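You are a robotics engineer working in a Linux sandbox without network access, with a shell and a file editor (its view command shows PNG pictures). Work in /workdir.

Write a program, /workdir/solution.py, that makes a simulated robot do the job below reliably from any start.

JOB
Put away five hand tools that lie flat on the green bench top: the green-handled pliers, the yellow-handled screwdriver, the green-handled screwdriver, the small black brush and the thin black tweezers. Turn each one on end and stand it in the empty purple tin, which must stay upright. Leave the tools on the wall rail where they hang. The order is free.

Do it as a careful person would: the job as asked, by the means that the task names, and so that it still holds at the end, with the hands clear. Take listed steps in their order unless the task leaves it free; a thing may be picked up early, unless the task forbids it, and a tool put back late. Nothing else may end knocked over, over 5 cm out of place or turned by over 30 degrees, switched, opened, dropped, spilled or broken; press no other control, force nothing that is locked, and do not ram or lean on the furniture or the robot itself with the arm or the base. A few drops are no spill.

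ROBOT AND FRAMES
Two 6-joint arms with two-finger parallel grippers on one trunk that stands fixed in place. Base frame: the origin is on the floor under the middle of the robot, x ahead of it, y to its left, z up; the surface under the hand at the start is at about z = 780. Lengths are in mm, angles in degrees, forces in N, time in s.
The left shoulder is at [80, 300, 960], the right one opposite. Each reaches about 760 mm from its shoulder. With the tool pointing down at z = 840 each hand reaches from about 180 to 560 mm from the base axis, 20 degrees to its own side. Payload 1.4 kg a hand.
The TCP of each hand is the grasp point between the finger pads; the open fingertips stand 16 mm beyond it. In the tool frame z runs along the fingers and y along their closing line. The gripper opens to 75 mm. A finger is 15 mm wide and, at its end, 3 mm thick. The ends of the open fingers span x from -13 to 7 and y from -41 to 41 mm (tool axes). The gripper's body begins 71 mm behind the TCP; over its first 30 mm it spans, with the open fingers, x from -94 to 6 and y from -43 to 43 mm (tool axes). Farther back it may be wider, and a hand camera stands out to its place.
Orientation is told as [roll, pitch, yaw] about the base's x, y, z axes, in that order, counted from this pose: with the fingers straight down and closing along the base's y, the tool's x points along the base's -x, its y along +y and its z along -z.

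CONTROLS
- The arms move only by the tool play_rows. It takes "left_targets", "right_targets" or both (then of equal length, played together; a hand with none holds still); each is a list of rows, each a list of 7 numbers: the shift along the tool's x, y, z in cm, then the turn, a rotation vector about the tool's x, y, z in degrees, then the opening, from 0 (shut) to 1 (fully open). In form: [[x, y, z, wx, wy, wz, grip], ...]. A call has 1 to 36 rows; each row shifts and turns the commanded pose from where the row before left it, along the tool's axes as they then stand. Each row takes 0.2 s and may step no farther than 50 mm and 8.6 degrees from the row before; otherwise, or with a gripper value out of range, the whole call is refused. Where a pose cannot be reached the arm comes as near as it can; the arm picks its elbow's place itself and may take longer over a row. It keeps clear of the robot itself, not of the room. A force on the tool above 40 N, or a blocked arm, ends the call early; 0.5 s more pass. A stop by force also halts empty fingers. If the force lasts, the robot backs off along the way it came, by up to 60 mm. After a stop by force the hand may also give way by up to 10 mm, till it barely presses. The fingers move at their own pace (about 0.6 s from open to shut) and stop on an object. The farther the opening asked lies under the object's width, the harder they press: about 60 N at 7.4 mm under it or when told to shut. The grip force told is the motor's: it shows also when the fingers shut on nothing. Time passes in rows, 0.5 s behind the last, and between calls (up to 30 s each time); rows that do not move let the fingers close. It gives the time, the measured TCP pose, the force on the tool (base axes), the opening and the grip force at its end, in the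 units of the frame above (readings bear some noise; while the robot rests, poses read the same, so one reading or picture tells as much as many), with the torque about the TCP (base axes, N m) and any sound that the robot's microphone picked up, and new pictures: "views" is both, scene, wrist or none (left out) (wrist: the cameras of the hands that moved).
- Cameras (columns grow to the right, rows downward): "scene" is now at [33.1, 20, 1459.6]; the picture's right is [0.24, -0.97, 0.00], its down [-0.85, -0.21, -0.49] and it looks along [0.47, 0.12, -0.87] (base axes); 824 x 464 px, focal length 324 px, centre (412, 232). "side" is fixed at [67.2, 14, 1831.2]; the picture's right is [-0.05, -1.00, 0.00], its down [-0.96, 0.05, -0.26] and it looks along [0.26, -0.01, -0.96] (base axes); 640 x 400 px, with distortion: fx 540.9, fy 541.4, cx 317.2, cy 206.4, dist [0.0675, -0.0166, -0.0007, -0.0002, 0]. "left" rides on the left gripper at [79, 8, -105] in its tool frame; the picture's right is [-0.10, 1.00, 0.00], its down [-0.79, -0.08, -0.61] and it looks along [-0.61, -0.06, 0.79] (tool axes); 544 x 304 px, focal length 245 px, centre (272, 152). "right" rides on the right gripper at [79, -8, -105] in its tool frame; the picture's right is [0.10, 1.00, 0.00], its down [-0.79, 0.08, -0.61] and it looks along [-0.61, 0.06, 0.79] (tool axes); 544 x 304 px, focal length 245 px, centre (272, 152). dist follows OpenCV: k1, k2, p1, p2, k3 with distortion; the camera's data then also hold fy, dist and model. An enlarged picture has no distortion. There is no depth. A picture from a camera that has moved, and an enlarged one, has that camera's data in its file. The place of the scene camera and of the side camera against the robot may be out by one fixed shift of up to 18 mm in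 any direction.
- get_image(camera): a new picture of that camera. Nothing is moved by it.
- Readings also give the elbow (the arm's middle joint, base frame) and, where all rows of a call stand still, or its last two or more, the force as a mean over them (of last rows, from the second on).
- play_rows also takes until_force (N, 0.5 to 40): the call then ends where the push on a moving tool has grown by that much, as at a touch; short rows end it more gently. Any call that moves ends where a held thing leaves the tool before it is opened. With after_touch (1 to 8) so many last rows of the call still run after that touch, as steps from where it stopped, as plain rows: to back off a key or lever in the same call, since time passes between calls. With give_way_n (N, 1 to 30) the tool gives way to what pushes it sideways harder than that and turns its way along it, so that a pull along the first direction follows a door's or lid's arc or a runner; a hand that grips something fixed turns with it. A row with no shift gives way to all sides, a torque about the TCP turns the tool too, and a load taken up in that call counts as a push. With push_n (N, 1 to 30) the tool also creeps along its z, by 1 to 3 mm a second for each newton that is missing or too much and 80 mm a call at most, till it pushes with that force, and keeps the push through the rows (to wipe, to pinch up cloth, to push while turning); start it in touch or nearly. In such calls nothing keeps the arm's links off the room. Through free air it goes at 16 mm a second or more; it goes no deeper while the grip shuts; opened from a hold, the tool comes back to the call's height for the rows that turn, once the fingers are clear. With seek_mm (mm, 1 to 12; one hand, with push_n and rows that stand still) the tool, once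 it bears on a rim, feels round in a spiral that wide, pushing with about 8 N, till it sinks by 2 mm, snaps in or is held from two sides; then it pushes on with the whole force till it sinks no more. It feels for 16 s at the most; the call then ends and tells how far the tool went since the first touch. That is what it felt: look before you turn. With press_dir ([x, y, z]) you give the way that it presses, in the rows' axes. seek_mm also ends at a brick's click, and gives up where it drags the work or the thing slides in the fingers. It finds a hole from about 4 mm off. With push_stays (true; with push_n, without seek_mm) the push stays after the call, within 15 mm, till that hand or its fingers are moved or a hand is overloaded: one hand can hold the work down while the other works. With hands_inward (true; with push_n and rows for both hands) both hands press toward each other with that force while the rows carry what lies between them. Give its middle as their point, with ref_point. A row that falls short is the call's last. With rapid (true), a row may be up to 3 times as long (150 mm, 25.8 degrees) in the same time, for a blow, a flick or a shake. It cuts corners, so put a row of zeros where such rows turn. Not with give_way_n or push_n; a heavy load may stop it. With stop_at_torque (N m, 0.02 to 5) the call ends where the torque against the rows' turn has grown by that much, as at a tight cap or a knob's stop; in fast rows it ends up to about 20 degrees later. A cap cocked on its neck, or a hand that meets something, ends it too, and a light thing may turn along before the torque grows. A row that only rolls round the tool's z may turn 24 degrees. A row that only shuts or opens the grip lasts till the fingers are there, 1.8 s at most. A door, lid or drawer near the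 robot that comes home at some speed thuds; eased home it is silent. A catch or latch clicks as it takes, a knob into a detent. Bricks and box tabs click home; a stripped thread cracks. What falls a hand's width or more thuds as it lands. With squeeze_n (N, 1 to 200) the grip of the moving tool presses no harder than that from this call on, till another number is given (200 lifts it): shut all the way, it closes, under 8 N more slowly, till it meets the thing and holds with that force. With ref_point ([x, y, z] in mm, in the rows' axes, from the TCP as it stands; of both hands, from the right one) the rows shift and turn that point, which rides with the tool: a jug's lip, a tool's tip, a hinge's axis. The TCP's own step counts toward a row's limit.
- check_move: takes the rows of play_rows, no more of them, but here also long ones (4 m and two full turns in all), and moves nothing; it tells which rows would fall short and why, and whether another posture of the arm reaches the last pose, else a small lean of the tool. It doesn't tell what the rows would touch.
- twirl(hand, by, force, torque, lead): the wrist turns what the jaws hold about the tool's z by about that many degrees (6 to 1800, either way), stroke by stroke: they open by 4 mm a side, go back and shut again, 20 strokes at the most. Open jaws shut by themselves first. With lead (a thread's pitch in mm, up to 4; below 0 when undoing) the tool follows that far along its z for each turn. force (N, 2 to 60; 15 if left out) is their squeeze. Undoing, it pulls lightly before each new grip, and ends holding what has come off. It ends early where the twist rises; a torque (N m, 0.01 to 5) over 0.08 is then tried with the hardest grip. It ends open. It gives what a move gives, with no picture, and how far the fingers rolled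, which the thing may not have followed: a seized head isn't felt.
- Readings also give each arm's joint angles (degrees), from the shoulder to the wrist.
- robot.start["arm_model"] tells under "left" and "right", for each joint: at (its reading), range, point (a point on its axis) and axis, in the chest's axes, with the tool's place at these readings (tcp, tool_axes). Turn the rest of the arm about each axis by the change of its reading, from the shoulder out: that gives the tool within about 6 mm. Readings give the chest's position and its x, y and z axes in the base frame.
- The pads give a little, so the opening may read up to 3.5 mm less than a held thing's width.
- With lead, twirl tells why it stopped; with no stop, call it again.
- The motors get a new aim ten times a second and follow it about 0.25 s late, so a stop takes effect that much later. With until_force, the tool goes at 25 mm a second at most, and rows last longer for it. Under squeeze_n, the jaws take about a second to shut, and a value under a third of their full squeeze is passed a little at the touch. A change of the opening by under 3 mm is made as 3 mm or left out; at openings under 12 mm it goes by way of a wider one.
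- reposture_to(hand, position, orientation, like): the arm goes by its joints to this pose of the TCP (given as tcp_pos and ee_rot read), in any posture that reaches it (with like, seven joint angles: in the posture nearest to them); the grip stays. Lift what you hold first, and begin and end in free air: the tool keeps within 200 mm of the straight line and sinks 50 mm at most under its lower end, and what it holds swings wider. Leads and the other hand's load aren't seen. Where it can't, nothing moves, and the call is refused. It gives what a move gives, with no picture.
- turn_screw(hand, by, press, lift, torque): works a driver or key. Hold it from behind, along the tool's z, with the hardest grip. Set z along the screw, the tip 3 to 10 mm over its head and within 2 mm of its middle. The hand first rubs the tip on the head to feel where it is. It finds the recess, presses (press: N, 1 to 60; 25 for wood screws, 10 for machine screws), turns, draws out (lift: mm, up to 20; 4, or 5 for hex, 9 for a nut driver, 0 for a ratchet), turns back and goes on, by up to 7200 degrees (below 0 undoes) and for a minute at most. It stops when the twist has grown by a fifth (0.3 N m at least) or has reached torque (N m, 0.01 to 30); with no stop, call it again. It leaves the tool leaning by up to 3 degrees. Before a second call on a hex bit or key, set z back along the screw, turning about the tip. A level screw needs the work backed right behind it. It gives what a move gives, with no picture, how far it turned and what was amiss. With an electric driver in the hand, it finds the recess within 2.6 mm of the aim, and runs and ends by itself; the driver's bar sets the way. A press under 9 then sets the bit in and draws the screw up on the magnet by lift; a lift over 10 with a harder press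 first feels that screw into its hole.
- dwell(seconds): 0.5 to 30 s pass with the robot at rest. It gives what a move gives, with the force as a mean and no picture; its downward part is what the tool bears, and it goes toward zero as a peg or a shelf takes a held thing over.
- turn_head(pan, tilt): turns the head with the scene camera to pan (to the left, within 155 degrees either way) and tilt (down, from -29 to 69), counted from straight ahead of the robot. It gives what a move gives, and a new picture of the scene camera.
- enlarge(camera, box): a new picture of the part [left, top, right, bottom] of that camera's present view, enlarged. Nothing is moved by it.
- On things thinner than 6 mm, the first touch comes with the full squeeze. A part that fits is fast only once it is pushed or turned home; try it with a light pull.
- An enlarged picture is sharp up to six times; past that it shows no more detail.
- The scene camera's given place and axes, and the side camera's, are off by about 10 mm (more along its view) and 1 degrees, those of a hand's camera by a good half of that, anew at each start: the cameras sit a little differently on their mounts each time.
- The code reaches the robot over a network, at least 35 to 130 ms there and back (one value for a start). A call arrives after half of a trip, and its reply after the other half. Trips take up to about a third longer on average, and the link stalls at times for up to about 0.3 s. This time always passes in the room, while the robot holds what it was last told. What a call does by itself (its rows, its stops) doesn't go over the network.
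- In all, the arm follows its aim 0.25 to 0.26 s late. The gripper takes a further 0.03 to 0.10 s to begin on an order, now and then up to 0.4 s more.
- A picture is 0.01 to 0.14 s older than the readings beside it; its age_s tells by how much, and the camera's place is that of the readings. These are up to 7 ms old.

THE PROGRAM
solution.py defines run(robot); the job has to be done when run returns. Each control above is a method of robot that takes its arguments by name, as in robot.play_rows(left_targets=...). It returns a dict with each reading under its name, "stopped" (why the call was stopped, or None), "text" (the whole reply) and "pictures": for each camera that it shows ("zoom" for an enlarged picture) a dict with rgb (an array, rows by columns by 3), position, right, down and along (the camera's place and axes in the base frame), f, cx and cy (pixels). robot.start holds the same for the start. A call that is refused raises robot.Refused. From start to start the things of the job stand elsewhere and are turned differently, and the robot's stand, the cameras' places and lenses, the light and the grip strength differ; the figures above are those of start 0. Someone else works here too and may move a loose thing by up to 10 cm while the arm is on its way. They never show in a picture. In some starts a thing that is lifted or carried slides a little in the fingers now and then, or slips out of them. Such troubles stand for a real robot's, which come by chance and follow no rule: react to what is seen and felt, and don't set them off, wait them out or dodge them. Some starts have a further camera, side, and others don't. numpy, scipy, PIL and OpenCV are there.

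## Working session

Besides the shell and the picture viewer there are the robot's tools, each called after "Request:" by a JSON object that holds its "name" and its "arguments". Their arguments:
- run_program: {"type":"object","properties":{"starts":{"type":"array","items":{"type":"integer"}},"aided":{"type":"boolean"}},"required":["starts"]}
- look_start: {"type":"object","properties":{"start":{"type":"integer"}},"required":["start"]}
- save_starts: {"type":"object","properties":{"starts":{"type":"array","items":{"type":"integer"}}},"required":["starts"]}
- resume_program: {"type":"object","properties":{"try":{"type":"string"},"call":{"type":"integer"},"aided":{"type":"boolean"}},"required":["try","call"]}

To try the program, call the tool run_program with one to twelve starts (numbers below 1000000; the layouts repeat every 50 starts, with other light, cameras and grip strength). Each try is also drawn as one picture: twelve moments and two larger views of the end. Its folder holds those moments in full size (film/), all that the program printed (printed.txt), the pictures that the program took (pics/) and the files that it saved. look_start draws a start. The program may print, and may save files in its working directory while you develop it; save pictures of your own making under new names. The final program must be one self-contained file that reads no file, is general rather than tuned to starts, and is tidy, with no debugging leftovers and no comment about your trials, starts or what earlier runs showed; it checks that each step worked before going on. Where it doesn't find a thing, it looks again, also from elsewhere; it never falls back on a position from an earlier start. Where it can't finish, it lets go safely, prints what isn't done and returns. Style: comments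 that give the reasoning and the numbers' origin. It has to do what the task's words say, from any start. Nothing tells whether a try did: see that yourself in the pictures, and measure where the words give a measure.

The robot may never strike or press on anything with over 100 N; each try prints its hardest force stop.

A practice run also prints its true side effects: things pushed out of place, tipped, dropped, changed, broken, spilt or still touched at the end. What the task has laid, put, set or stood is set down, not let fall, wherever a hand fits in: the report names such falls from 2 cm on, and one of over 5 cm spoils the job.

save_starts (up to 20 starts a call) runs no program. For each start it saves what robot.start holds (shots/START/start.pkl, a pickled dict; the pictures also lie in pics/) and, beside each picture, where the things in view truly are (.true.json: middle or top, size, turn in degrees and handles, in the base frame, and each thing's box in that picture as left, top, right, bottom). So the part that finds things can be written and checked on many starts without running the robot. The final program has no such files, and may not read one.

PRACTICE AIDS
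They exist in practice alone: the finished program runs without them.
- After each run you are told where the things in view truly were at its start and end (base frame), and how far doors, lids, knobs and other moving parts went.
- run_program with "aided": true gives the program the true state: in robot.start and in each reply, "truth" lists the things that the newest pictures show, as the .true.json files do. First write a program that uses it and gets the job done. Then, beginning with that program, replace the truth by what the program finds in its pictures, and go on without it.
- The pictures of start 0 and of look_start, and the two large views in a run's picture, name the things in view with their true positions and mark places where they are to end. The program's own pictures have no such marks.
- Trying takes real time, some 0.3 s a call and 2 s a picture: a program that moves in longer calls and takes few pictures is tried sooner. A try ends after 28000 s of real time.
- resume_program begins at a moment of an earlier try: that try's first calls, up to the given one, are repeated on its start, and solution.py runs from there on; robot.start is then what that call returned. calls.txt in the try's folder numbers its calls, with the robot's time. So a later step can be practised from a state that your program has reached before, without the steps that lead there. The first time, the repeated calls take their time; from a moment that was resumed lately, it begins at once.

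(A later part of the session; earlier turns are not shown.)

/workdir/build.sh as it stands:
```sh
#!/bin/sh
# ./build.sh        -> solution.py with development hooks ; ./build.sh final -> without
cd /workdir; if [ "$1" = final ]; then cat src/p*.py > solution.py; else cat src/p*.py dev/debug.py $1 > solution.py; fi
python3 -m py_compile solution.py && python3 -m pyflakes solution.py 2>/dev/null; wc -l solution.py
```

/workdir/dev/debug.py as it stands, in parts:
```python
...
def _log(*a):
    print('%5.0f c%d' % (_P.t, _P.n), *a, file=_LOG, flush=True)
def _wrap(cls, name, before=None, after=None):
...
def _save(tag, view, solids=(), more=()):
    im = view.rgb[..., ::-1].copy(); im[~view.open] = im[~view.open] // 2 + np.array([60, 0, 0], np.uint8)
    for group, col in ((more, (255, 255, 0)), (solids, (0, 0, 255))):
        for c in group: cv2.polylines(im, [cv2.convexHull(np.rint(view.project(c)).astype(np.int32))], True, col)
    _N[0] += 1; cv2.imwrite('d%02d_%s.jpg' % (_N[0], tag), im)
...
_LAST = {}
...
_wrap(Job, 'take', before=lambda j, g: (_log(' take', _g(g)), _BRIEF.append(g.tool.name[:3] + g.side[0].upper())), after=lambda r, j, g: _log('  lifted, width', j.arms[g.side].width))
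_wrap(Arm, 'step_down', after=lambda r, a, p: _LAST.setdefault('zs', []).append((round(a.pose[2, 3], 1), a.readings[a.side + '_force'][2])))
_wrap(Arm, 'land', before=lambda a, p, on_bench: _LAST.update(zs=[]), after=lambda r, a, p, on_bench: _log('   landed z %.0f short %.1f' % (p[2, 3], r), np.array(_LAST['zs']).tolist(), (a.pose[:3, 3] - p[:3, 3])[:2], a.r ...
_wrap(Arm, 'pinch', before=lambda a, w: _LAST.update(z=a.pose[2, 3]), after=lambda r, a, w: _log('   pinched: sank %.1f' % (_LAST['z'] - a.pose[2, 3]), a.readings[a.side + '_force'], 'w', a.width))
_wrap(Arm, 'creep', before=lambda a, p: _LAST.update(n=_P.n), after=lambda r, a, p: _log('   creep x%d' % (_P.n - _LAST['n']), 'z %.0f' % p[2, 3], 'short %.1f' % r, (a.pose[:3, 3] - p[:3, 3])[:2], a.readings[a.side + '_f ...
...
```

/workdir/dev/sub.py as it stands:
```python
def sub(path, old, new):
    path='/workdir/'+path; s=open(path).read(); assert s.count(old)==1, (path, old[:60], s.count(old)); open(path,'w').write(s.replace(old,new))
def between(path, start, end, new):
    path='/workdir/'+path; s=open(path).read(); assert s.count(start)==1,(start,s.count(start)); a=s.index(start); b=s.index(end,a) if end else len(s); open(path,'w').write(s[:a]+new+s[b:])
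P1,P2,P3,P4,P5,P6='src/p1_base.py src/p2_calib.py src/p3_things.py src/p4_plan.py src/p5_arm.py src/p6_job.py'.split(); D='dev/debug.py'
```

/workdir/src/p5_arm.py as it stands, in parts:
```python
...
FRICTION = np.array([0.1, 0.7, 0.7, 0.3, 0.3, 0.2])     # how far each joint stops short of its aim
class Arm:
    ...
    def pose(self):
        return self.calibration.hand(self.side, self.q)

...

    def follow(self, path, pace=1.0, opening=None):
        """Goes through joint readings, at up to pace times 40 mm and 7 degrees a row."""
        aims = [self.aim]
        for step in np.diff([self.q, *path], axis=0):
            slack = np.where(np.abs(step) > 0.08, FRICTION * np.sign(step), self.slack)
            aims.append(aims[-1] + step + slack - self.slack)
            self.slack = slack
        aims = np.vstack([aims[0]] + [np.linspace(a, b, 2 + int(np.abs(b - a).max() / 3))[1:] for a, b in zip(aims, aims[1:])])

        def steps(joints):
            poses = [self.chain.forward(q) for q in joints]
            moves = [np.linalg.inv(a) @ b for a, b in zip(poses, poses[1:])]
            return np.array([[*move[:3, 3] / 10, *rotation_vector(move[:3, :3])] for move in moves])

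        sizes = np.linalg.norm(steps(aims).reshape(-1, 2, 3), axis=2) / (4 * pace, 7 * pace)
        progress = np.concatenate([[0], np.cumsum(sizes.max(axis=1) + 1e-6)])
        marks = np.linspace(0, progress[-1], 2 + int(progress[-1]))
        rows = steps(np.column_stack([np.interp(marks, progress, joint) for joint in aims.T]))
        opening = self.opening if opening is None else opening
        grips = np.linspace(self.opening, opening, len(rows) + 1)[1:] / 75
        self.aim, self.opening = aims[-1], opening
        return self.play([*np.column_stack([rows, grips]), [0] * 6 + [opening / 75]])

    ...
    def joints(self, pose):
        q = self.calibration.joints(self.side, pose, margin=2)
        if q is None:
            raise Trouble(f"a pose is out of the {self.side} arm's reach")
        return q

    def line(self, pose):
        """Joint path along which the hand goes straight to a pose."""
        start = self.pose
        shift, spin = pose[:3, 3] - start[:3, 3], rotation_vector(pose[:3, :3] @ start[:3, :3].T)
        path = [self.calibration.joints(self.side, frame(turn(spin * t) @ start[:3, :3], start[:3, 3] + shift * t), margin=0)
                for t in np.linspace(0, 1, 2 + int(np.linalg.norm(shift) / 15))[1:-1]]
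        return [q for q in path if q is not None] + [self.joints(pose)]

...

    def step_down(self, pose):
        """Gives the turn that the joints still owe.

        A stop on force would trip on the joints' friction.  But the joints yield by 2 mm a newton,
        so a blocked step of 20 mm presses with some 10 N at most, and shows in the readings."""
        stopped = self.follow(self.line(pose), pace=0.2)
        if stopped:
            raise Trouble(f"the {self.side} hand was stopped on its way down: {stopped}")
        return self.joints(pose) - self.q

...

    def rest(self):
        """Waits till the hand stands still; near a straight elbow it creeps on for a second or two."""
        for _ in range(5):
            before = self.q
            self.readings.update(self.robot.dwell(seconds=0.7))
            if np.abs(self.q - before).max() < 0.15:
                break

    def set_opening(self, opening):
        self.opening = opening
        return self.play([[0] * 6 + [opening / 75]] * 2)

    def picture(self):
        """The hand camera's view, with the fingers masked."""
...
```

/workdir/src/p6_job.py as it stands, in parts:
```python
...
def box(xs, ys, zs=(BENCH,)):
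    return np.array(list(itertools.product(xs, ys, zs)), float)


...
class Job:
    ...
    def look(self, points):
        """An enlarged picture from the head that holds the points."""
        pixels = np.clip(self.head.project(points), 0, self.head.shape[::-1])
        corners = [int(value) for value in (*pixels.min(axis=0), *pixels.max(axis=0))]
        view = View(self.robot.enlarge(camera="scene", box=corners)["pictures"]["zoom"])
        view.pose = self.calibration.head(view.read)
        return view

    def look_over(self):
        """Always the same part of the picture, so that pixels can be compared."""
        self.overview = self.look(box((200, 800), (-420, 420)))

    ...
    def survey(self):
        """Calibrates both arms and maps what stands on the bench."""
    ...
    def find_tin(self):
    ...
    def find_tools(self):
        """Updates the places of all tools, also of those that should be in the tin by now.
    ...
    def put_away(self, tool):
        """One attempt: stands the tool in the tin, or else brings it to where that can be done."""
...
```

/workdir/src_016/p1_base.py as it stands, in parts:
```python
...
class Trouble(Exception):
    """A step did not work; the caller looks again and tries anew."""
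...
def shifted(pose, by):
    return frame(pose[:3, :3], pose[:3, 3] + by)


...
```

Request:
{"name": "run_program", "arguments": {"starts": [57,54,53,52,7,56]}}

```text
start 57: the program ran to its end; ended at 491 s after 287 calls; force stops 0; side effects: none; picture: runs/017_start57/film.png
truly, at the start (base frame, mm): flat pliers middle [492.0, -237.0, 785.0], turned -180.0 degrees; tool tin middle [573.0, 39.0, 837.0], turned -171.0 degrees; anti-static brush middle [354.0, -58.0, 786.0], turned 41.0 degrees; cross-head screwdriver middle [450.0, -74.0, 789.0], turned -180.0 degrees; cross-head screwdriver middle [430.0, -254.0, 789.0], turned -180.0 degrees; tweezers middle [669.0, 266.0, 784.0], turned 107.0 degrees; supply board middle [430.0, 300.0, 789.0], turned -100.0 degrees; flat pliers moving half middle [463.0, -248.0, 785.0], turned to 0.0 degrees (shut 0.0, open 25.0); foam swab middle [514.0, 198.0, 784.0], turned -80.0 degrees; suspect fuse middle [371.0, 135.0, 785.0], turned -70.0 degrees; splicer battery middle [580.0, 350.0, 826.0], turned -90.0 degrees; hot air hose middle [572.0, -360.0, 795.0]; cooling fan module middle [480.0, 475.0, 794.0], turned -150.0 degrees; cooling fan rotor middle [490.0, 480.0, 796.0], turned to -0.0 degrees (shut 0.0, open 360.0); label tape middle [630.0, -320.0, 789.0], turned 180.0 degrees; spare driver direction slider middle [495.0, -521.0, 808.0], slid to 0.0 (shut 0.0, open 14.0)
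truly, at the end (base frame, mm): flat pliers middle [588.0, 41.0, 851.0], turned 143.0 degrees; tool tin middle [572.0, 39.0, 837.0], turned -173.0 degrees; anti-static brush middle [578.0, 41.0, 849.0], turned -47.0 degrees; cross-head screwdriver middle [572.0, 45.0, 868.0], turned 170.0 degrees; cross-head screwdriver middle [555.0, 48.0, 858.0], turned 129.0 degrees; tweezers middle [583.0, 30.0, 840.0], turned 123.0 degrees; spare driver chuck middle [361.0, -545.0, 808.0], turned to -0.0 degrees (shut 0.0, open 360.0); red test probe middle [350.0, 604.0, 785.0], turned -90.0 degrees; black test probe middle [380.0, 604.0, 785.0], turned -90.0 degrees; spare driver trigger middle [435.0, -596.0, 808.0], slid to -0.0 (shut 0.0, open 6.0); spare cordless driver middle [448.0, -606.0, 808.0], turned 177.0 degrees; rubber foot middle [350.0, -735.0, 789.0], turned -80.0 degrees; spare driver direction slider middle [495.0, -521.0, 808.0], slid to 0.0 (shut 0.0, open 14.0); cooling fan rotor middle [490.0, 480.0, 796.0], turned to -0.0 degrees (shut 0.0, open 360.0); cooling fan module middle [480.0, 475.0, 794.0], turned -150.0 degrees; rubber foot middle [355.0, -761.0, 789.0], turned -80.0 degrees
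truly, parts that move: flat pliers moving half turns from 0 (shut) to 25 (open) degrees: 0 at the start, 0 to 0.7 on the way, 0.7 at the end; cooling fan rotor turns from 0 (shut) to 360 (open) degrees: -0 at the start, -0 to -0 on the way, -0 at the end; spare driver direction slider slides from 0 (shut) to 14 (open) mm: 0 at the start, 0 to 0 on the way, 0 at the end; spare driver chuck turns from 0 (shut) to 360 (open) degrees: -0 at the start, -0 to -0 on the way, -0 at the end; spare driver trigger slides from 0 (shut) to 6 (open) mm: -0 at the start, -0 to -0 on the way, -0 at the end; microscope power key slides from 0 (shut) to 3 (open) mm: -0 at the start, -0 to -0 on the way, -0 at the end; tweezers sprung leg turns from 0 (shut) to 4 (open) degrees: -0 at the start, -0 to 4.2 on the way, -0 at the end; hot air station power switch turns from -7 (shut) to 7 (open) degrees: -7 at the start, -7 to -7 on the way, -7 at the end
Looking again: the brush is not where it was.
pliR ok tweL lay tweL ok bruL T:the brush is not where it was bruL ok greR ok yelR ok | t 491 calls 287 cpu 44

start 54: the program ran to its end; ended at 481 s after 291 calls; force stops 0; side effects: none; picture: runs/017_start54/film.png
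truly, at the start (base frame, mm): flat pliers middle [392.0, -287.0, 785.0], turned -180.0 degrees; tool tin middle [433.0, -118.0, 837.0], turned -48.0 degrees; anti-static brush middle [251.0, -27.0, 786.0], turned 116.0 degrees; cross-head screwdriver middle [350.0, -124.0, 789.0], turned -180.0 degrees; cross-head screwdriver middle [330.0, -304.0, 789.0], turned -180.0 degrees; tweezers middle [573.0, 222.0, 784.0], turned -18.0 degrees; splicer battery middle [480.0, 300.0, 826.0], turned -90.0 degrees; flat pliers moving half middle [363.0, -298.0, 785.0], turned to 0.0 degrees (shut 0.0, open 25.0); supply board middle [330.0, 250.0, 789.0], turned -100.0 degrees; hot air hose middle [472.0, -410.0, 795.0]; cooling fan module middle [380.0, 425.0, 794.0], turned -150.0 degrees; cooling fan rotor middle [390.0, 430.0, 796.0], turned to -0.0 degrees (shut 0.0, open 360.0); label tape middle [530.0, -370.0, 789.0], turned 180.0 degrees; hot air wand middle [585.0, -252.0, 834.0], turned 20.0 degrees; foam swab middle [414.0, 148.0, 784.0], turned -80.0 degrees; wand stand middle [578.0, -254.0, 812.0], turned 20.0 degrees
truly, at the end (base frame, mm): flat pliers middle [454.0, -113.0, 853.0], turned 158.0 degrees; tool tin middle [435.0, -120.0, 837.0], turned -44.0 degrees; anti-static brush middle [450.0, -121.0, 851.0], turned 116.0 degrees; cross-head screwdriver middle [420.0, -129.0, 857.0], turned 162.0 degrees; cross-head screwdriver middle [435.0, -117.0, 856.0], turned 173.0 degrees; tweezers middle [453.0, -130.0, 840.0], turned 68.0 degrees; microscope power key middle [550.0, 541.0, 1009.0], slid to -0.0 (shut 0.0, open 3.0); spare driver chuck middle [261.0, -595.0, 808.0], turned to -0.0 degrees (shut 0.0, open 360.0); spare driver trigger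 middle [335.0, -646.0, 808.0], slid to -0.0 (shut 0.0, open 6.0); spare cordless driver middle [348.0, -656.0, 808.0], turned 177.0 degrees; spare driver direction slider middle [395.0, -571.0, 808.0], slid to 0.0 (shut 0.0, open 14.0); black test probe middle [280.0, 554.0, 785.0], turned -90.0 degrees; red test probe middle [250.0, 554.0, 785.0], turned -90.0 degrees; cooling fan rotor middle [390.0, 430.0, 796.0], turned to -0.0 degrees (shut 0.0, open 360.0); cooling fan module middle [380.0, 425.0, 794.0], turned -150.0 degrees; open splicer chassis middle [420.0, 710.0, 813.0], turned -82.0 degrees
truly, parts that move: flat pliers moving half turns from 0 (shut) to 25 (open) degrees: 0 at the start, 0 to 1.8 on the way, 1.8 at the end; cooling fan rotor turns from 0 (shut) to 360 (open) degrees: -0 at the start, -0 to -0 on the way, -0 at the end; hot air station power switch turns from -7 (shut) to 7 (open) degrees: -7 at the start, -7 to -7 on the way, -7 at the end; microscope power key slides from 0 (shut) to 3 (open) mm: -0 at the start, -0 to -0 on the way, -0 at the end; hot air station heat dial turns from 0 (shut) to 120 (open) degrees: 0 at the start, 0 to 0 on the way, 0 at the end; spare driver chuck turns from 0 (shut) to 360 (open) degrees: -0 at the start, -0 to -0 on the way, -0 at the end; spare driver trigger slides from 0 (shut) to 6 (open) mm: -0 at the start, -0 to -0 on the way, -0 at the end; spare driver direction slider slides from 0 (shut) to 14 (open) mm: 0 at the start, 0 to 0 on the way, 0 at the end
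pliR lay pliR ok tweL lay tweL ok bruL ok greR ok yelR ok | t 481 calls 291 cpu 41

start 53: the program ran to its end; ended at 494 s after 301 calls; force stops 0; side effects: none; picture: runs/017_start53/film.png
truly, at the start (base frame, mm): flat pliers middle [492.0, -187.0, 785.0], turned -180.0 degrees; tool tin middle [501.0, 123.0, 837.0], turned -7.0 degrees; anti-static brush middle [357.0, 1.0, 786.0], turned -112.0 degrees; cross-head screwdriver middle [450.0, -24.0, 789.0], turned -180.0 degrees; cross-head screwdriver middle [430.0, -204.0, 789.0], turned -180.0 degrees; tweezers middle [659.0, 268.0, 784.0], turned -39.0 degrees; supply board middle [430.0, 350.0, 789.0], turned -100.0 degrees; suspect fuse middle [371.0, 185.0, 785.0], turned -70.0 degrees; flat pliers moving half middle [463.0, -198.0, 785.0], turned to 0.0 degrees (shut 0.0, open 25.0); foam swab middle [514.0, 248.0, 784.0], turned -80.0 degrees; hot air hose middle [572.0, -310.0, 795.0]; spare driver chuck middle [361.0, -495.0, 808.0], turned to -0.0 degrees (shut 0.0, open 360.0); spare driver direction slider middle [495.0, -471.0, 808.0], slid to 0.0 (shut 0.0, open 14.0); splicer battery middle [580.0, 400.0, 826.0], turned -90.0 degrees; label tape middle [630.0, -270.0, 789.0], turned 180.0 degrees; cooling fan module middle [480.0, 525.0, 794.0], turned -150.0 degrees
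truly, at the end (base frame, mm): flat pliers middle [516.0, 133.0, 853.0], turned 167.0 degrees; tool tin middle [505.0, 121.0, 837.0], turned -1.0 degrees; anti-static brush middle [510.0, 115.0, 850.0], turned -48.0 degrees; cross-head screwdriver middle [493.0, 109.0, 858.0], turned 44.0 degrees; cross-head screwdriver middle [502.0, 126.0, 857.0], turned -178.0 degrees; tweezers middle [520.0, 107.0, 840.0], turned 59.0 degrees; spare driver chuck middle [361.0, -495.0, 808.0], turned to -0.0 degrees (shut 0.0, open 360.0); red test probe middle [350.0, 654.0, 785.0], turned -90.0 degrees; spare driver trigger middle [435.0, -546.0, 808.0], slid to -0.0 (shut 0.0, open 6.0); black test probe middle [380.0, 654.0, 785.0], turned -90.0 degrees; rubber foot middle [350.0, -685.0, 789.0], turned -80.0 degrees; spare cordless driver middle [448.0, -556.0, 808.0], turned 177.0 degrees; rubber foot middle [355.0, -711.0, 789.0], turned -80.0 degrees; rubber foot middle [359.0, -736.0, 789.0], turned -80.0 degrees; cooling fan rotor middle [490.0, 530.0, 796.0], turned to -0.0 degrees (shut 0.0, open 360.0); cooling fan module middle [480.0, 525.0, 794.0], turned -150.0 degrees
truly, parts that move: flat pliers moving half turns from 0 (shut) to 25 (open) degrees: 0 at the start, 0 to 0.2 on the way, 0.2 at the end; spare driver chuck turns from 0 (shut) to 360 (open) degrees: -0 at the start, -0 to -0 on the way, -0 at the end; spare driver direction slider slides from 0 (shut) to 14 (open) mm: 0 at the start, 0 to 0 on the way, 0 at the end; spare driver trigger slides from 0 (shut) to 6 (open) mm: -0 at the start, -0 to -0 on the way, -0 at the end; hot air station power switch turns from -7 (shut) to 7 (open) degrees: -7 at the start, -7 to -7 on the way, -7 at the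 end; cooling fan rotor turns from 0 (shut) to 360 (open) degrees: -0 at the start, -0 to -0 on the way, -0 at the end; tweezers sprung leg turns from 0 (shut) to 4 (open) degrees: -0 at the start, -0 to 1.6 on the way, -0 at the end; hot air station heat dial turns from 0 (shut) to 120 (open) degrees: 0 at the start, 0 to 0 on the way, 0 at the end
Looking again: the fingers closed to 0 mm on the tweezers.
pliR ok tweL T:the fingers closed to 0 mm on the tweezers tweL lay tweR ok bruL ok greR ok yelR lay yelL ok | t 494 calls 301 cpu 45

start 52: the program ran to its end; ended at 489 s after 273 calls; force stops 0; side effects: none; picture: runs/017_start52/film.png
truly, at the start (base frame, mm): flat pliers middle [442.0, -237.0, 785.0], turned -180.0 degrees; tool tin middle [474.0, 51.0, 837.0], turned 7.0 degrees; anti-static brush middle [347.0, -82.0, 786.0], turned -90.0 degrees; cross-head screwdriver middle [400.0, -74.0, 789.0], turned -180.0 degrees; cross-head screwdriver middle [380.0, -254.0, 789.0], turned -180.0 degrees; tweezers middle [653.0, 278.0, 784.0], turned 164.0 degrees; supply board middle [380.0, 300.0, 789.0], turned -100.0 degrees; flat pliers moving half middle [413.0, -248.0, 785.0], turned to 0.0 degrees (shut 0.0, open 25.0); splicer battery middle [530.0, 350.0, 826.0], turned -90.0 degrees; hot air hose middle [522.0, -360.0, 795.0]; foam swab middle [464.0, 198.0, 784.0], turned -80.0 degrees; cooling fan module middle [430.0, 475.0, 794.0], turned -150.0 degrees; cooling fan rotor middle [440.0, 480.0, 796.0], turned to -0.0 degrees (shut 0.0, open 360.0); label tape middle [580.0, -320.0, 789.0], turned 180.0 degrees; suspect fuse middle [321.0, 135.0, 785.0], turned -70.0 degrees; spare driver direction slider middle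 [445.0, -521.0, 808.0], slid to 0.0 (shut 0.0, open 14.0)
truly, at the end (base frame, mm): flat pliers middle [521.0, -26.0, 855.0], turned 143.0 degrees; tool tin middle [499.0, -35.0, 837.0], turned 8.0 degrees; anti-static brush middle [501.0, -36.0, 853.0], turned -121.0 degrees; cross-head screwdriver middle [512.0, -46.0, 857.0], turned 159.0 degrees; cross-head screwdriver middle [489.0, -26.0, 856.0], turned 157.0 degrees; tweezers middle [503.0, -29.0, 843.0], turned -100.0 degrees; spare driver chuck middle [311.0, -545.0, 808.0], turned to -0.0 degrees (shut 0.0, open 360.0); spare driver trigger middle [385.0, -596.0, 808.0], slid to -0.0 (shut 0.0, open 6.0); red test probe middle [300.0, 604.0, 785.0], turned -90.0 degrees; black test probe middle [330.0, 604.0, 785.0], turned -90.0 degrees; spare cordless driver middle [398.0, -606.0, 808.0], turned 177.0 degrees; microscope power key middle [600.0, 591.0, 1009.0], slid to -0.0 (shut 0.0, open 3.0); spare driver direction slider middle [445.0, -521.0, 808.0], slid to 0.0 (shut 0.0, open 14.0); cooling fan rotor middle [440.0, 480.0, 796.0], turned to -0.0 degrees (shut 0.0, open 360.0); cooling fan module middle [430.0, 475.0, 794.0], turned -150.0 degrees; rubber foot middle [300.0, -735.0, 789.0], turned -80.0 degrees
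truly, parts that move: flat pliers moving half turns from 0 (shut) to 25 (open) degrees: 0 at the start, 0 to 0 on the way, 0 at the end; cooling fan rotor turns from 0 (shut) to 360 (open) degrees: -0 at the start, -0 to -0 on the way, -0 at the end; spare driver direction slider slides from 0 (shut) to 14 (open) mm: 0 at the start, 0 to 0 on the way, 0 at the end; spare driver trigger slides from 0 (shut) to 6 (open) mm: -0 at the start, -0 to -0 on the way, -0 at the end; microscope power key slides from 0 (shut) to 3 (open) mm: -0 at the start, -0 to -0 on the way, -0 at the end; spare driver chuck turns from 0 (shut) to 360 (open) degrees: -0 at the start, -0 to -0 on the way, -0 at the end; tweezers sprung leg turns from 0 (shut) to 4 (open) degrees: -0 at the start, -0 to 4.3 on the way, -0 at the end; hot air station power switch turns from -7 (shut) to 7 (open) degrees: -7 at the start, -7 to -7 on the way, -7 at the end
Looking again: the fingers closed to 0 mm on the tweezers.
pliR ok tweL T:the fingers closed to 0 mm on the tweezers tweL lay tweR ok bruR ok greR ok yelR ok | t 488 calls 273 cpu 44

start 7: the program ran to its end; ended at 540 s after 328 calls; force stops 0; side effects: none; picture: runs/017_start7/film.png
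truly, at the start (base frame, mm): flat pliers middle [492.0, -237.0, 785.0], turned -180.0 degrees; tool tin middle [573.0, 39.0, 837.0], turned -171.0 degrees; anti-static brush middle [354.0, -58.0, 786.0], turned 41.0 degrees; cross-head screwdriver middle [450.0, -74.0, 789.0], turned -180.0 degrees; cross-head screwdriver middle [430.0, -254.0, 789.0], turned -180.0 degrees; tweezers middle [669.0, 266.0, 784.0], turned 107.0 degrees; supply board middle [430.0, 300.0, 789.0], turned -100.0 degrees; flat pliers moving half middle [463.0, -248.0, 785.0], turned to 0.0 degrees (shut 0.0, open 25.0); foam swab middle [514.0, 198.0, 784.0], turned -80.0 degrees; suspect fuse middle [371.0, 135.0, 785.0], turned -70.0 degrees; splicer battery middle [580.0, 350.0, 826.0], turned -90.0 degrees; hot air hose middle [572.0, -360.0, 795.0]; cooling fan module middle [480.0, 475.0, 794.0], turned -150.0 degrees; cooling fan rotor middle [490.0, 480.0, 796.0], turned to -0.0 degrees (shut 0.0, open 360.0); label tape middle [630.0, -320.0, 789.0], turned 180.0 degrees; spare driver direction slider middle [495.0, -521.0, 808.0], slid to 0.0 (shut 0.0, open 14.0)
truly, at the end (base frame, mm): flat pliers middle [589.0, 47.0, 853.0], turned 143.0 degrees; tool tin middle [573.0, 39.0, 837.0], turned -170.0 degrees; anti-static brush middle [584.0, 35.0, 851.0], turned -56.0 degrees; cross-head screwdriver middle [577.0, 42.0, 866.0], turned 159.0 degrees; cross-head screwdriver middle [560.0, 48.0, 857.0], turned 118.0 degrees; tweezers middle [584.0, 30.0, 843.0], turned 122.0 degrees; spare driver chuck middle [361.0, -545.0, 808.0], turned to -0.0 degrees (shut 0.0, open 360.0); red test probe middle [350.0, 604.0, 785.0], turned -90.0 degrees; black test probe middle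 [380.0, 604.0, 785.0], turned -90.0 degrees; spare driver trigger middle [435.0, -596.0, 808.0], slid to -0.0 (shut 0.0, open 6.0); spare cordless driver middle [448.0, -606.0, 808.0], turned 177.0 degrees; rubber foot middle [350.0, -735.0, 789.0], turned -80.0 degrees; spare driver direction slider middle [495.0, -521.0, 808.0], slid to 0.0 (shut 0.0, open 14.0); rubber foot middle [355.0, -761.0, 789.0], turned -80.0 degrees; cooling fan rotor middle [490.0, 480.0, 796.0], turned to -0.0 degrees (shut 0.0, open 360.0); cooling fan module middle [480.0, 475.0, 794.0], turned -150.0 degrees
truly, parts that move: flat pliers moving half turns from 0 (shut) to 25 (open) degrees: 0 at the start, 0 to 1.1 on the way, 1 at the end; cooling fan rotor turns from 0 (shut) to 360 (open) degrees: -0 at the start, -0 to -0 on the way, -0 at the end; spare driver direction slider slides from 0 (shut) to 14 (open) mm: 0 at the start, 0 to 0 on the way, 0 at the end; spare driver chuck turns from 0 (shut) to 360 (open) degrees: -0 at the start, -0 to -0 on the way, -0 at the end; spare driver trigger slides from 0 (shut) to 6 (open) mm: -0 at the start, -0 to -0 on the way, -0 at the end; microscope power key slides from 0 (shut) to 3 (open) mm: -0 at the start, -0 to -0 on the way, -0 at the end; tweezers sprung leg turns from 0 (shut) to 4 (open) degrees: -0 at the start, -0 to 1.1 on the way, 0.1 at the end; hot air station power switch turns from -7 (shut) to 7 (open) degrees: -7 at the start, -7 to -7 on the way, -7 at the end
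Looking again: the fingers closed to 0 mm on the tweezers.
Looking again: the tweezers slipped from the fingers.
Looking again: the left arm did not get there: stopped in row 6 (left hand): the held thing left the tool; the commanded pose is now the measured one.
pliR ok tweL T:the fingers closed to 0 mm on the tweezers tweL lay T:the tweezers slipped from the fingers tweL lay tweL ok bruL T:the left arm did not get there: stopped in row 6 (left hand) bruL ok greR ok yelR ok | t 540 calls 328 cpu 49

start 56: the program ran to its end; ended at 467 s after 274 calls; force stops 0; side effects: none; picture: runs/017_start56/film.png
truly, at the start (base frame, mm): flat pliers middle [392.0, -287.0, 785.0], turned -180.0 degrees; tool tin middle [458.0, -32.0, 837.0], turned 89.0 degrees; anti-static brush middle [260.0, 35.0, 786.0], turned -7.0 degrees; cross-head screwdriver middle [350.0, -124.0, 789.0], turned -180.0 degrees; cross-head screwdriver middle [330.0, -304.0, 789.0], turned -180.0 degrees; tweezers middle [412.0, 58.0, 784.0], turned 2.0 degrees; splicer battery middle [480.0, 300.0, 826.0], turned -90.0 degrees; flat pliers moving half middle [363.0, -298.0, 785.0], turned to 0.0 degrees (shut 0.0, open 25.0); supply board middle [330.0, 250.0, 789.0], turned -100.0 degrees; cooling fan module middle [380.0, 425.0, 794.0], turned -150.0 degrees; cooling fan rotor middle [390.0, 430.0, 796.0], turned to -0.0 degrees (shut 0.0, open 360.0); hot air hose middle [472.0, -410.0, 795.0]; label tape middle [530.0, -370.0, 789.0], turned 180.0 degrees; hot air wand middle [585.0, -252.0, 834.0], turned 20.0 degrees; foam swab middle [414.0, 148.0, 784.0], turned -80.0 degrees; wand stand middle [578.0, -254.0, 812.0], turned 20.0 degrees
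truly, at the end (base frame, mm): flat pliers middle [474.0, -22.0, 855.0], turned 145.0 degrees; tool tin middle [458.0, -32.0, 837.0], turned 89.0 degrees; anti-static brush middle [470.0, -45.0, 853.0], turned 133.0 degrees; cross-head screwdriver middle [459.0, -37.0, 858.0], turned 163.0 degrees; cross-head screwdriver middle [446.0, -24.0, 857.0], turned 154.0 degrees; tweezers middle [475.0, -48.0, 843.0], turned -140.0 degrees; spare driver chuck middle [261.0, -595.0, 808.0], turned to -0.0 degrees (shut 0.0, open 360.0); microscope power key middle [550.0, 541.0, 1009.0], slid to -0.0 (shut 0.0, open 3.0); spare driver trigger middle [335.0, -646.0, 808.0], slid to -0.0 (shut 0.0, open 6.0); spare cordless driver middle [348.0, -656.0, 808.0], turned 177.0 degrees; spare driver direction slider middle [395.0, -571.0, 808.0], slid to 0.0 (shut 0.0, open 14.0); black test probe middle [280.0, 554.0, 785.0], turned -90.0 degrees; red test probe middle [250.0, 554.0, 785.0], turned -90.0 degrees; open splicer chassis middle [420.0, 710.0, 813.0], turned -82.0 degrees; cooling fan rotor middle [390.0, 430.0, 796.0], turned to -0.0 degrees (shut 0.0, open 360.0); cooling fan module middle [380.0, 425.0, 794.0], turned -150.0 degrees
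truly, parts that move: flat pliers moving half turns from 0 (shut) to 25 (open) degrees: 0 at the start, 0 to 0.4 on the way, 0.4 at the end; cooling fan rotor turns from 0 (shut) to 360 (open) degrees: -0 at the start, -0 to -0 on the way, -0 at the end; hot air station power switch turns from -7 (shut) to 7 (open) degrees: -7 at the start, -7 to -7 on the way, -7 at the end; hot air station heat dial turns from 0 (shut) to 120 (open) degrees: 0 at the start, 0 to 0 on the way, 0 at the end; spare driver chuck turns from 0 (shut) to 360 (open) degrees: -0 at the start, -0 to -0 on the way, -0 at the end; microscope power key slides from 0 (shut) to 3 (open) mm: -0 at the start, -0 to -0 on the way, -0 at the end; spare driver trigger slides from 0 (shut) to 6 (open) mm: -0 at the start, -0 to -0 on the way, -0 at the end; spare driver direction slider slides from 0 (shut) to 14 (open) mm: 0 at the start, 0 to 0 on the way, 0 at the end
pliR ok tweR lay tweR ok bruR lay bruL ok greR ok yelR ok | t 467 calls 274 cpu 45
```

```bash
cd /workdir && for s in 57 54 53 52 7 56; do echo == $s; grep -E -A12 " take \('tweez" runs/017_start$s/log.txt | grep -E "take|sight|landed|pinched|TROUBLE|lifted|lay|STOP" | cut -c1-220; grep -E "PUT twee" runs/017_start$s/log.txt; done
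```

```text
== 57
  152 c79  take ('tweezers', 'left', 72, 1, 10, -20, -25)
  163 c83   sight [655.2 264.6 107. ] moved [ 6.8 -0.1  0.5] like 0.88
  168 c87   sight [655.9 263.8 107.1] moved [ 0.7 -0.8  0.1] like 0.90
  175 c92    landed z 802 short -1.0 [[801.0, 2.6], [800.6, 5.1]] [-3.6  2. ] [4.7, -2.1, 5.1]
  182 c97    pinched: sank 5.8 [-8.5, 0.6, 1.0] w 1.2
  183 c98   lifted, width 1.2
  183 c98  lay (420, 90, 60)
  203 c107  take ('tweezers', 'left', 13, 1, 10, 0, 0)
  213 c111   sight [421.9  87.8  59.1] moved [-0.5 -0.9 -0.1] like 0.93
  218 c115   sight [421.2  88.2  59.4] moved [-0.6  0.4  0.3] like 0.94
  222 c118    landed z 796 short 2.3 [[798.1, 2.8], [798.0, 4.9]] [0.2 0.6] [-1.1, 2.1, 4.9]
  225 c121    pinched: sank 0.5 [-0.2, -0.7, 4.5] w 1.2
  227 c122   lifted, width 1.2
  152 c79 PUT tweezers [648.4 264.7 106.5]
  203 c107 PUT tweezers [422.4  88.6  59.2]
== 54
  193 c104  take ('tweezers', 'left', 72, -1, -10, 0, 25)
  204 c110   sight [566.3 233.7 342.5] moved [18.1  0.9 -0.2] like 0.96
  210 c115   sight [566.2 233.5 342.7] moved [-0.1 -0.2  0.2] like 0.97
  217 c121    landed z 796 short 3.2 [[811.5, -0.5], [799.6, 0.4], [799.2, 2.6]] [-4.5 -0.5] [-0.8, -0.2, 2.6]
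  229 c124    pinched: sank 0.6 [8.4, -1.6, 2.1] w 1.8
  231 c125   lifted, width 2.1
  231 c125  lay (480, 120, 240)
  251 c134  take ('tweezers', 'left', 13, 1, 20, 0, 0)
  260 c138   sight [476.2 115.3 238.8] moved [1.5 0.3 0. ] like 1.00
  264 c142   sight [476.2 115.3 238.8] moved [0. 0. 0.] like 0.99
  270 c147    landed z 795 short 1.5 [[797.0, 3.6], [796.5, 4.5]] [-0.1 -1.4] [7.1, 0.6, 4.5]
  273 c150    pinched: sank 0.4 [2.4, 0.5, 4.4] w 1.2
  275 c151   lifted, width 1.2
  193 c104 PUT tweezers [548.2 232.7 342.7]
  251 c134 PUT tweezers [474.7 115.  238.8]
== 53
  148 c78  take ('tweezers', 'left', 72, -1, -40, 10, 25)
  158 c82   sight [641.7 289.  325. ] moved [ 5.3 -3.   1.9] like 0.97
  162 c86   sight [639.9 286.4 324.8] moved [-1.8 -2.6 -0.2] like 0.99
  165 c89    landed z 797 short -0.4 [[798.8, 2.8], [797.1, 4.0]] [ 1.2 -0.2] [-2.1, -0.3, 4.0]
  169 c92    pinched: sank -7.0 [-0.2, 0.4, 2.4] w 0.0
  169 c92   TROUBLE in take the fingers closed to 0 mm on the tweezers
  178 c97  take ('tweezers', 'left', 94, -1, -40, 0, 25)
  187 c101   sight [648.  289.2 326.9] moved [ 7.1 -3.7  0.9] like 0.97
  191 c105   sight [649.  287.  326.7] moved [ 1.  -2.2 -0.2] like 0.98
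  198 c111    landed z 794 short -0.4 [[802.1, 1.9], [796.0, -0.4], [793.9, 4.4]] [ 2.2 -0.7] [3.9, 0.3, 4.4]
  201 c114    pinched: sank -0.3 [-2.2, 0.2, 1.3] w 7.0
  203 c115   lifted, width 7.0
  203 c115  lay (360, -210, 270)
  225 c125  take ('tweezers', 'right', 107, -1, 10, 0, 0)
  235 c129   sight [ 362.9 -202.   268.3] moved [ 1.2 -4.  -2.6] like 0.88
  240 c133   sight [ 362.5 -202.   268.4] moved [-0.4  0.   0.1] like 0.91
  245 c138    landed z 796 short 1.7 [[796.9, 3.7], [797.4, 8.4]] [-3.1  0.9] [-3.8, -2.0, 8.4]
  248 c141    pinched: sank 0.5 [-3.9, -0.4, 5.6] w 7.1
  250 c142   lifted, width 7.1
  148 c78 PUT tweezers [636.5 292.  323.1]
  178 c97 PUT tweezers [640.9 293.  326. ]
  225 c125 PUT tweezers [ 361.6 -198.   270.9]
== 52
  158 c79  take ('tweezers', 'left', 72, 1, -30, -10, 25)
  167 c83   sight [637.4 283.5 165.1] moved [6.6 1.4 0. ] like 1.00
  172 c87   sight [635.3 283.8 165. ] moved [-2.   0.2 -0.1] like 0.96
  178 c92    landed z 798 short 1.1 [[801.7, 1.8], [799.4, 2.3]] [1.4 0.3] [-5.3, 0.1, 2.3]
  186 c95    pinched: sank -4.7 [2.8, -0.2, 1.9] w 0.0
  186 c95   TROUBLE in take the fingers closed to 0 mm on the tweezers
  195 c100  take ('tweezers', 'left', 94, 1, -20, -10, 25)
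  206 c105   sight [645.1 292.5 164. ] moved [12.1  2.3  0.2] like 0.97
  210 c109   sight [644.9 292.  163.6] moved [-0.2 -0.5 -0.4] like 0.94
  214 c112    landed z 799 short 1.8 [[796.5, 0.3], [800.7, 5.4]] [1.9 0.1] [8.4, -0.7, 5.4]
  218 c115    pinched: sank 2.4 [-9.0, 0.8, 2.5] w 0.9
  220 c116   lifted, width 0.9
  220 c116  lay (300, -240, 90)
  244 c128  take ('tweezers', 'right', 13, 1, 20, 0, 0)
  254 c132   sight [ 304.1 -238.    90.5] moved [1.4 0.  0.2] like 0.88
  258 c136   sight [ 303.4 -239.    91.1] moved [-0.7 -1.   0.6] like 0.98
  264 c141    landed z 795 short 2.9 [[798.2, 5.9], [798.0, 9.2]] [-2.5  1.5] [-4.3, -1.2, 9.2]
  268 c144    pinched: sank 0.2 [-2.0, -2.8, 9.0] w 1.3
  270 c145   lifted, width 1.3
  158 c79 PUT tweezers [630.8 282.2 165.1]
  195 c100 PUT tweezers [632.9 290.2 163.7]
  244 c128 PUT tweezers [ 302.7 -238.    90.3]
== 7
  150 c81  take ('tweezers', 'left', 72, 1, 10, -20, -25)
  161 c85   sight [655.5 266.7 107.9] moved [7.2 0.1 1. ] like 0.82
  165 c89   sight [655.5 264.6 107.7] moved [-0.  -2.1 -0.1] like 0.86
  172 c94    landed z 802 short 0.1 [[800.7, 2.6], [801.7, 2.4]] [ 5.4 -0.1] [8.1, -2.4, 2.4]
  178 c99    pinched: sank 3.0 [-5.7, 1.6, 0.1] w 0.0
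  178 c99   TROUBLE in take the fingers closed to 0 mm on the tweezers
  188 c104  take ('tweezers', 'left', 94, 1, 20, -20, -25)
  198 c108   sight [683.  268.2  94.4] moved [4.6 0.3 1. ] like 0.96
  203 c112   sight [681.1 266.   94.6] moved [-1.9 -2.2  0.2] like 0.91
  209 c117    landed z 801 short 1.2 [[803.0, 2.7], [802.2, 4.4]] [-1.   1.3] [5.7, -2.0, 4.4]
  214 c121    pinched: sank 2.3 [-5.8, -0.4, 2.6] w 5.9
  216 c122   lifted, width 0.0
  216 c122  lay (390, 60, 30)
  224 c123   TROUBLE in lay_down the tweezers slipped from the fingers
  233 c127  take ('tweezers', 'left', 107, 1, -20, 0, 0)
  243 c131   sight [445.8 234.3 222.9] moved [-0.6  0.6  0.2] like 0.88
  247 c135   sight [445.2 234.8 222.9] moved [-0.5  0.5  0. ] like 0.87
  250 c138    landed z 796 short 2.5 [[798.6, 5.2], [798.2, 8.1]] [ 1.2 -0.4] [0.6, -1.3, 8.1]
  254 c141    pinched: sank 0.3 [0.3, -0.9, 7.5] w 7.0
  256 c142   lifted, width 7.0
  256 c142  lay (420, 120, 240)
  271 c152  take ('tweezers', 'left', 13, 1, 20, -10, 0)
  280 c156   sight [420.6 124.3 240.1] moved [ 2.1  3.4 -0.2] like 0.97
  285 c160   sight [421.1 124.  239.7] moved [ 0.5 -0.3 -0.4] like 1.00
  291 c165    landed z 798 short 2.7 [[800.2, 3.2], [800.2, 4.0]] [-2.3  1.2] [-6.3, 0.6, 4.0]
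  293 c167    pinched: sank 1.5 [-3.4, 0.5, 4.1] w 6.6
  295 c168   lifted, width 6.6
  150 c81 PUT tweezers [648.4 266.7 106.9]
  188 c104 PUT tweezers [678.4 267.9  93.3]
  233 c127 PUT tweezers [446.4 233.6 222.8]
  271 c152 PUT tweezers [418.5 120.9 240.2]
== 56
  145 c77  take ('tweezers', 'right', 13, -1, -30, -10, 0)
  157 c81   sight [401.   49.7   1.3] moved [-1.   0.6  0.3] like 0.95
  161 c85   sight [401.   49.1   1.1] moved [ 0.  -0.6 -0.2] like 0.92
  164 c87    landed z 798 short 1.4 [[799.4, 2.7], [799.0, 5.6]] [1.2 0.1] [0.8, 3.7, 5.6]
  166 c89    pinched: sank 2.2 [1.0, 1.7, 4.5] w 1.1
  168 c90   lifted, width 1.1
  168 c90  lay (390, -150, 90)
  189 c99  take ('tweezers', 'right', 13, 1, 20, 0, 0)
  198 c103   sight [ 397.6 -150.1   86.6] moved [ 1.4 -0.1 -0.8] like 1.00
  203 c107   sight [ 397.6 -150.1   87.4] moved [0.  0.  0.8] like 0.96
  207 c111    landed z 795 short 2.6 [[803.5, 8.1], [799.7, 9.4], [797.7, 13.2]] [1.4 1.3] [-4.8, 1.6, 13.2]
  211 c114    pinched: sank 1.9 [-2.9, -0.2, 9.0] w 1.4
  213 c115   lifted, width 1.4
  145 c77 PUT tweezers [402.   49.1   1. ]
  189 c99 PUT tweezers [ 396.2 -150.    87.4]
```

```bash
cd /workdir/dev && python3 - <<'E'
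from sub import *
sub(P5,'''    def follow(self, path, pace=1.0, opening=None):
        """Goes through joint readings, at up to pace times 40 mm and 7 degrees a row."""
        aims = [self.aim]
        for step in np.diff([self.q, *path], axis=0):
            slack = np.where(np.abs(step) > 0.08, FRICTION * np.sign(step), self.slack)
''','''    def follow(self, path, pace=1.0, opening=None, least=0.08):
        """Goes through joint readings, at up to pace times 40 mm and 7 degrees a row.

        A joint that has to turn by more than least is aimed farther by its friction."""
        aims = [self.aim]
        for step in np.diff([self.q, *path], axis=0):
            slack = np.where(np.abs(step) > least, FRICTION * np.sign(step), self.slack)
''')
between(P5,'    def step_down(self','    def rest(self','''    def step_down(self, pose, least=0.08):
        """Gives the turn that the joints still owe.

        A stop on force would trip on the joints' friction.  But the joints yield by 2 mm a newton,
        so a blocked step of 20 mm presses with some 10 N at most, and shows in the readings."""
        stopped = self.follow(self.line(pose), pace=0.2, least=least)
        if stopped:
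            raise Trouble(f"the {self.side} hand was stopped on its way down: {stopped}")
        return self.joints(pose) - self.q

    def creep(self, pose):
        """A short step down; gives how far the hand stays above the pose."""
        owed = np.zeros(6)
        for _ in range(2):
            owed += self.step_down(pose)
            short = self.pose[2, 3] - pose[2, 3]
            if short < 4:
                return short
            if short > 12:      # more than friction leaves over
                break
        self.follow([self.q - 0.7 * owed])      # eases off
        return short

    def press(self, depth):
        """Aims a little deeper and gives how far the hand follows.

        The joints are on their way down already; a new allowance for friction would outweigh the step."""
        before = self.pose
        self.step_down(shifted(before, -depth * Z), least=np.inf)
        return before[2, 3] - self.pose[2, 3]

    def land(self, pose, on_bench):
        """Goes down to a pose, and on till the bench stops the fingers; gives how far above the pose they end.

        Far out, the hand may be a centimetre higher than it is reckoned."""
        self.step_down(pose)
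        for _ in range(4 * on_bench):
            if self.press(6) < 2.5:
                break
        return self.pose[2, 3] - pose[2, 3]

    def pinch(self, width):
        """Closing in steps centres the tool gently, and lets a leaning hand follow its lower finger down."""
        lean = abs(self.pose[2, 1])
        openings = [*np.arange(max(width + 6, 13), self.opening - 5, 13)[::-1], width]
        for opening, following in zip(openings, openings[1:]):
            sink = lean * (self.opening - (following if following == width else opening)) / 2
            self.set_opening(opening)
            if sink > 1:
                self.press(sink)
        self.set_opening(0)

''')
sub(D,"_wrap(Arm, 'step_down', after=lambda r, a, p: _LAST.setdefault('zs', []).append((round(a.pose[2, 3], 1), a.readings[a.side + '_force'][2])))",
"_wrap(Arm, 'step_down', after=lambda r, a, p, least=0: _LAST.setdefault('zs', []).append((round(a.pose[2, 3], 1), a.readings[a.side + '_force'][2])))")
sub(D,"before=lambda a, w: _LAST.update(z=a.pose[2, 3]), after=lambda r, a, w: _log('   pinched: sank %.1f' % (_LAST['z'] - a.pose[2, 3]),","before=lambda a, w: _LAST.update(z=a.pose[:3, 3], zs=[]), after=lambda r, a, w: _log('   pinched: moved', a.pose[:3, 3] - _LAST['z'], np.array(_LAST['zs']).tolist(),")
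E
cat > only_fetch.py <<'E'

# dev: only the tweezers' first successful take
def _work(self):
    self.survey()
    for n in range(3):
        self.look_over(); self.find_tin(); self.find_tools()
        try:
            self.put_away(self.tools[1]); break
        except Trouble as t: print(t)
    self.stood = list(self.tools)
Job.work = _work
def _shot(tag):
    def f(r, a, *k, **kw):
        v = a.picture(); _save(tag, v)
        j = _LAST['job']; v = j.look(a.pose[:3, 3] + box((-70, 70), (-90, 90), (0,))); _save(tag + 'H', v)
    return f
_wrap(Job, 'survey', before=lambda j: _LAST.update(job=j))
_wrap(Arm, 'land', after=_shot('landed'))
_wrap(Arm, 'pinch', after=_shot('pinched'))
E
cd /workdir && ./build.sh dev/only_fetch.py
```

```text
1670 solution.py
```

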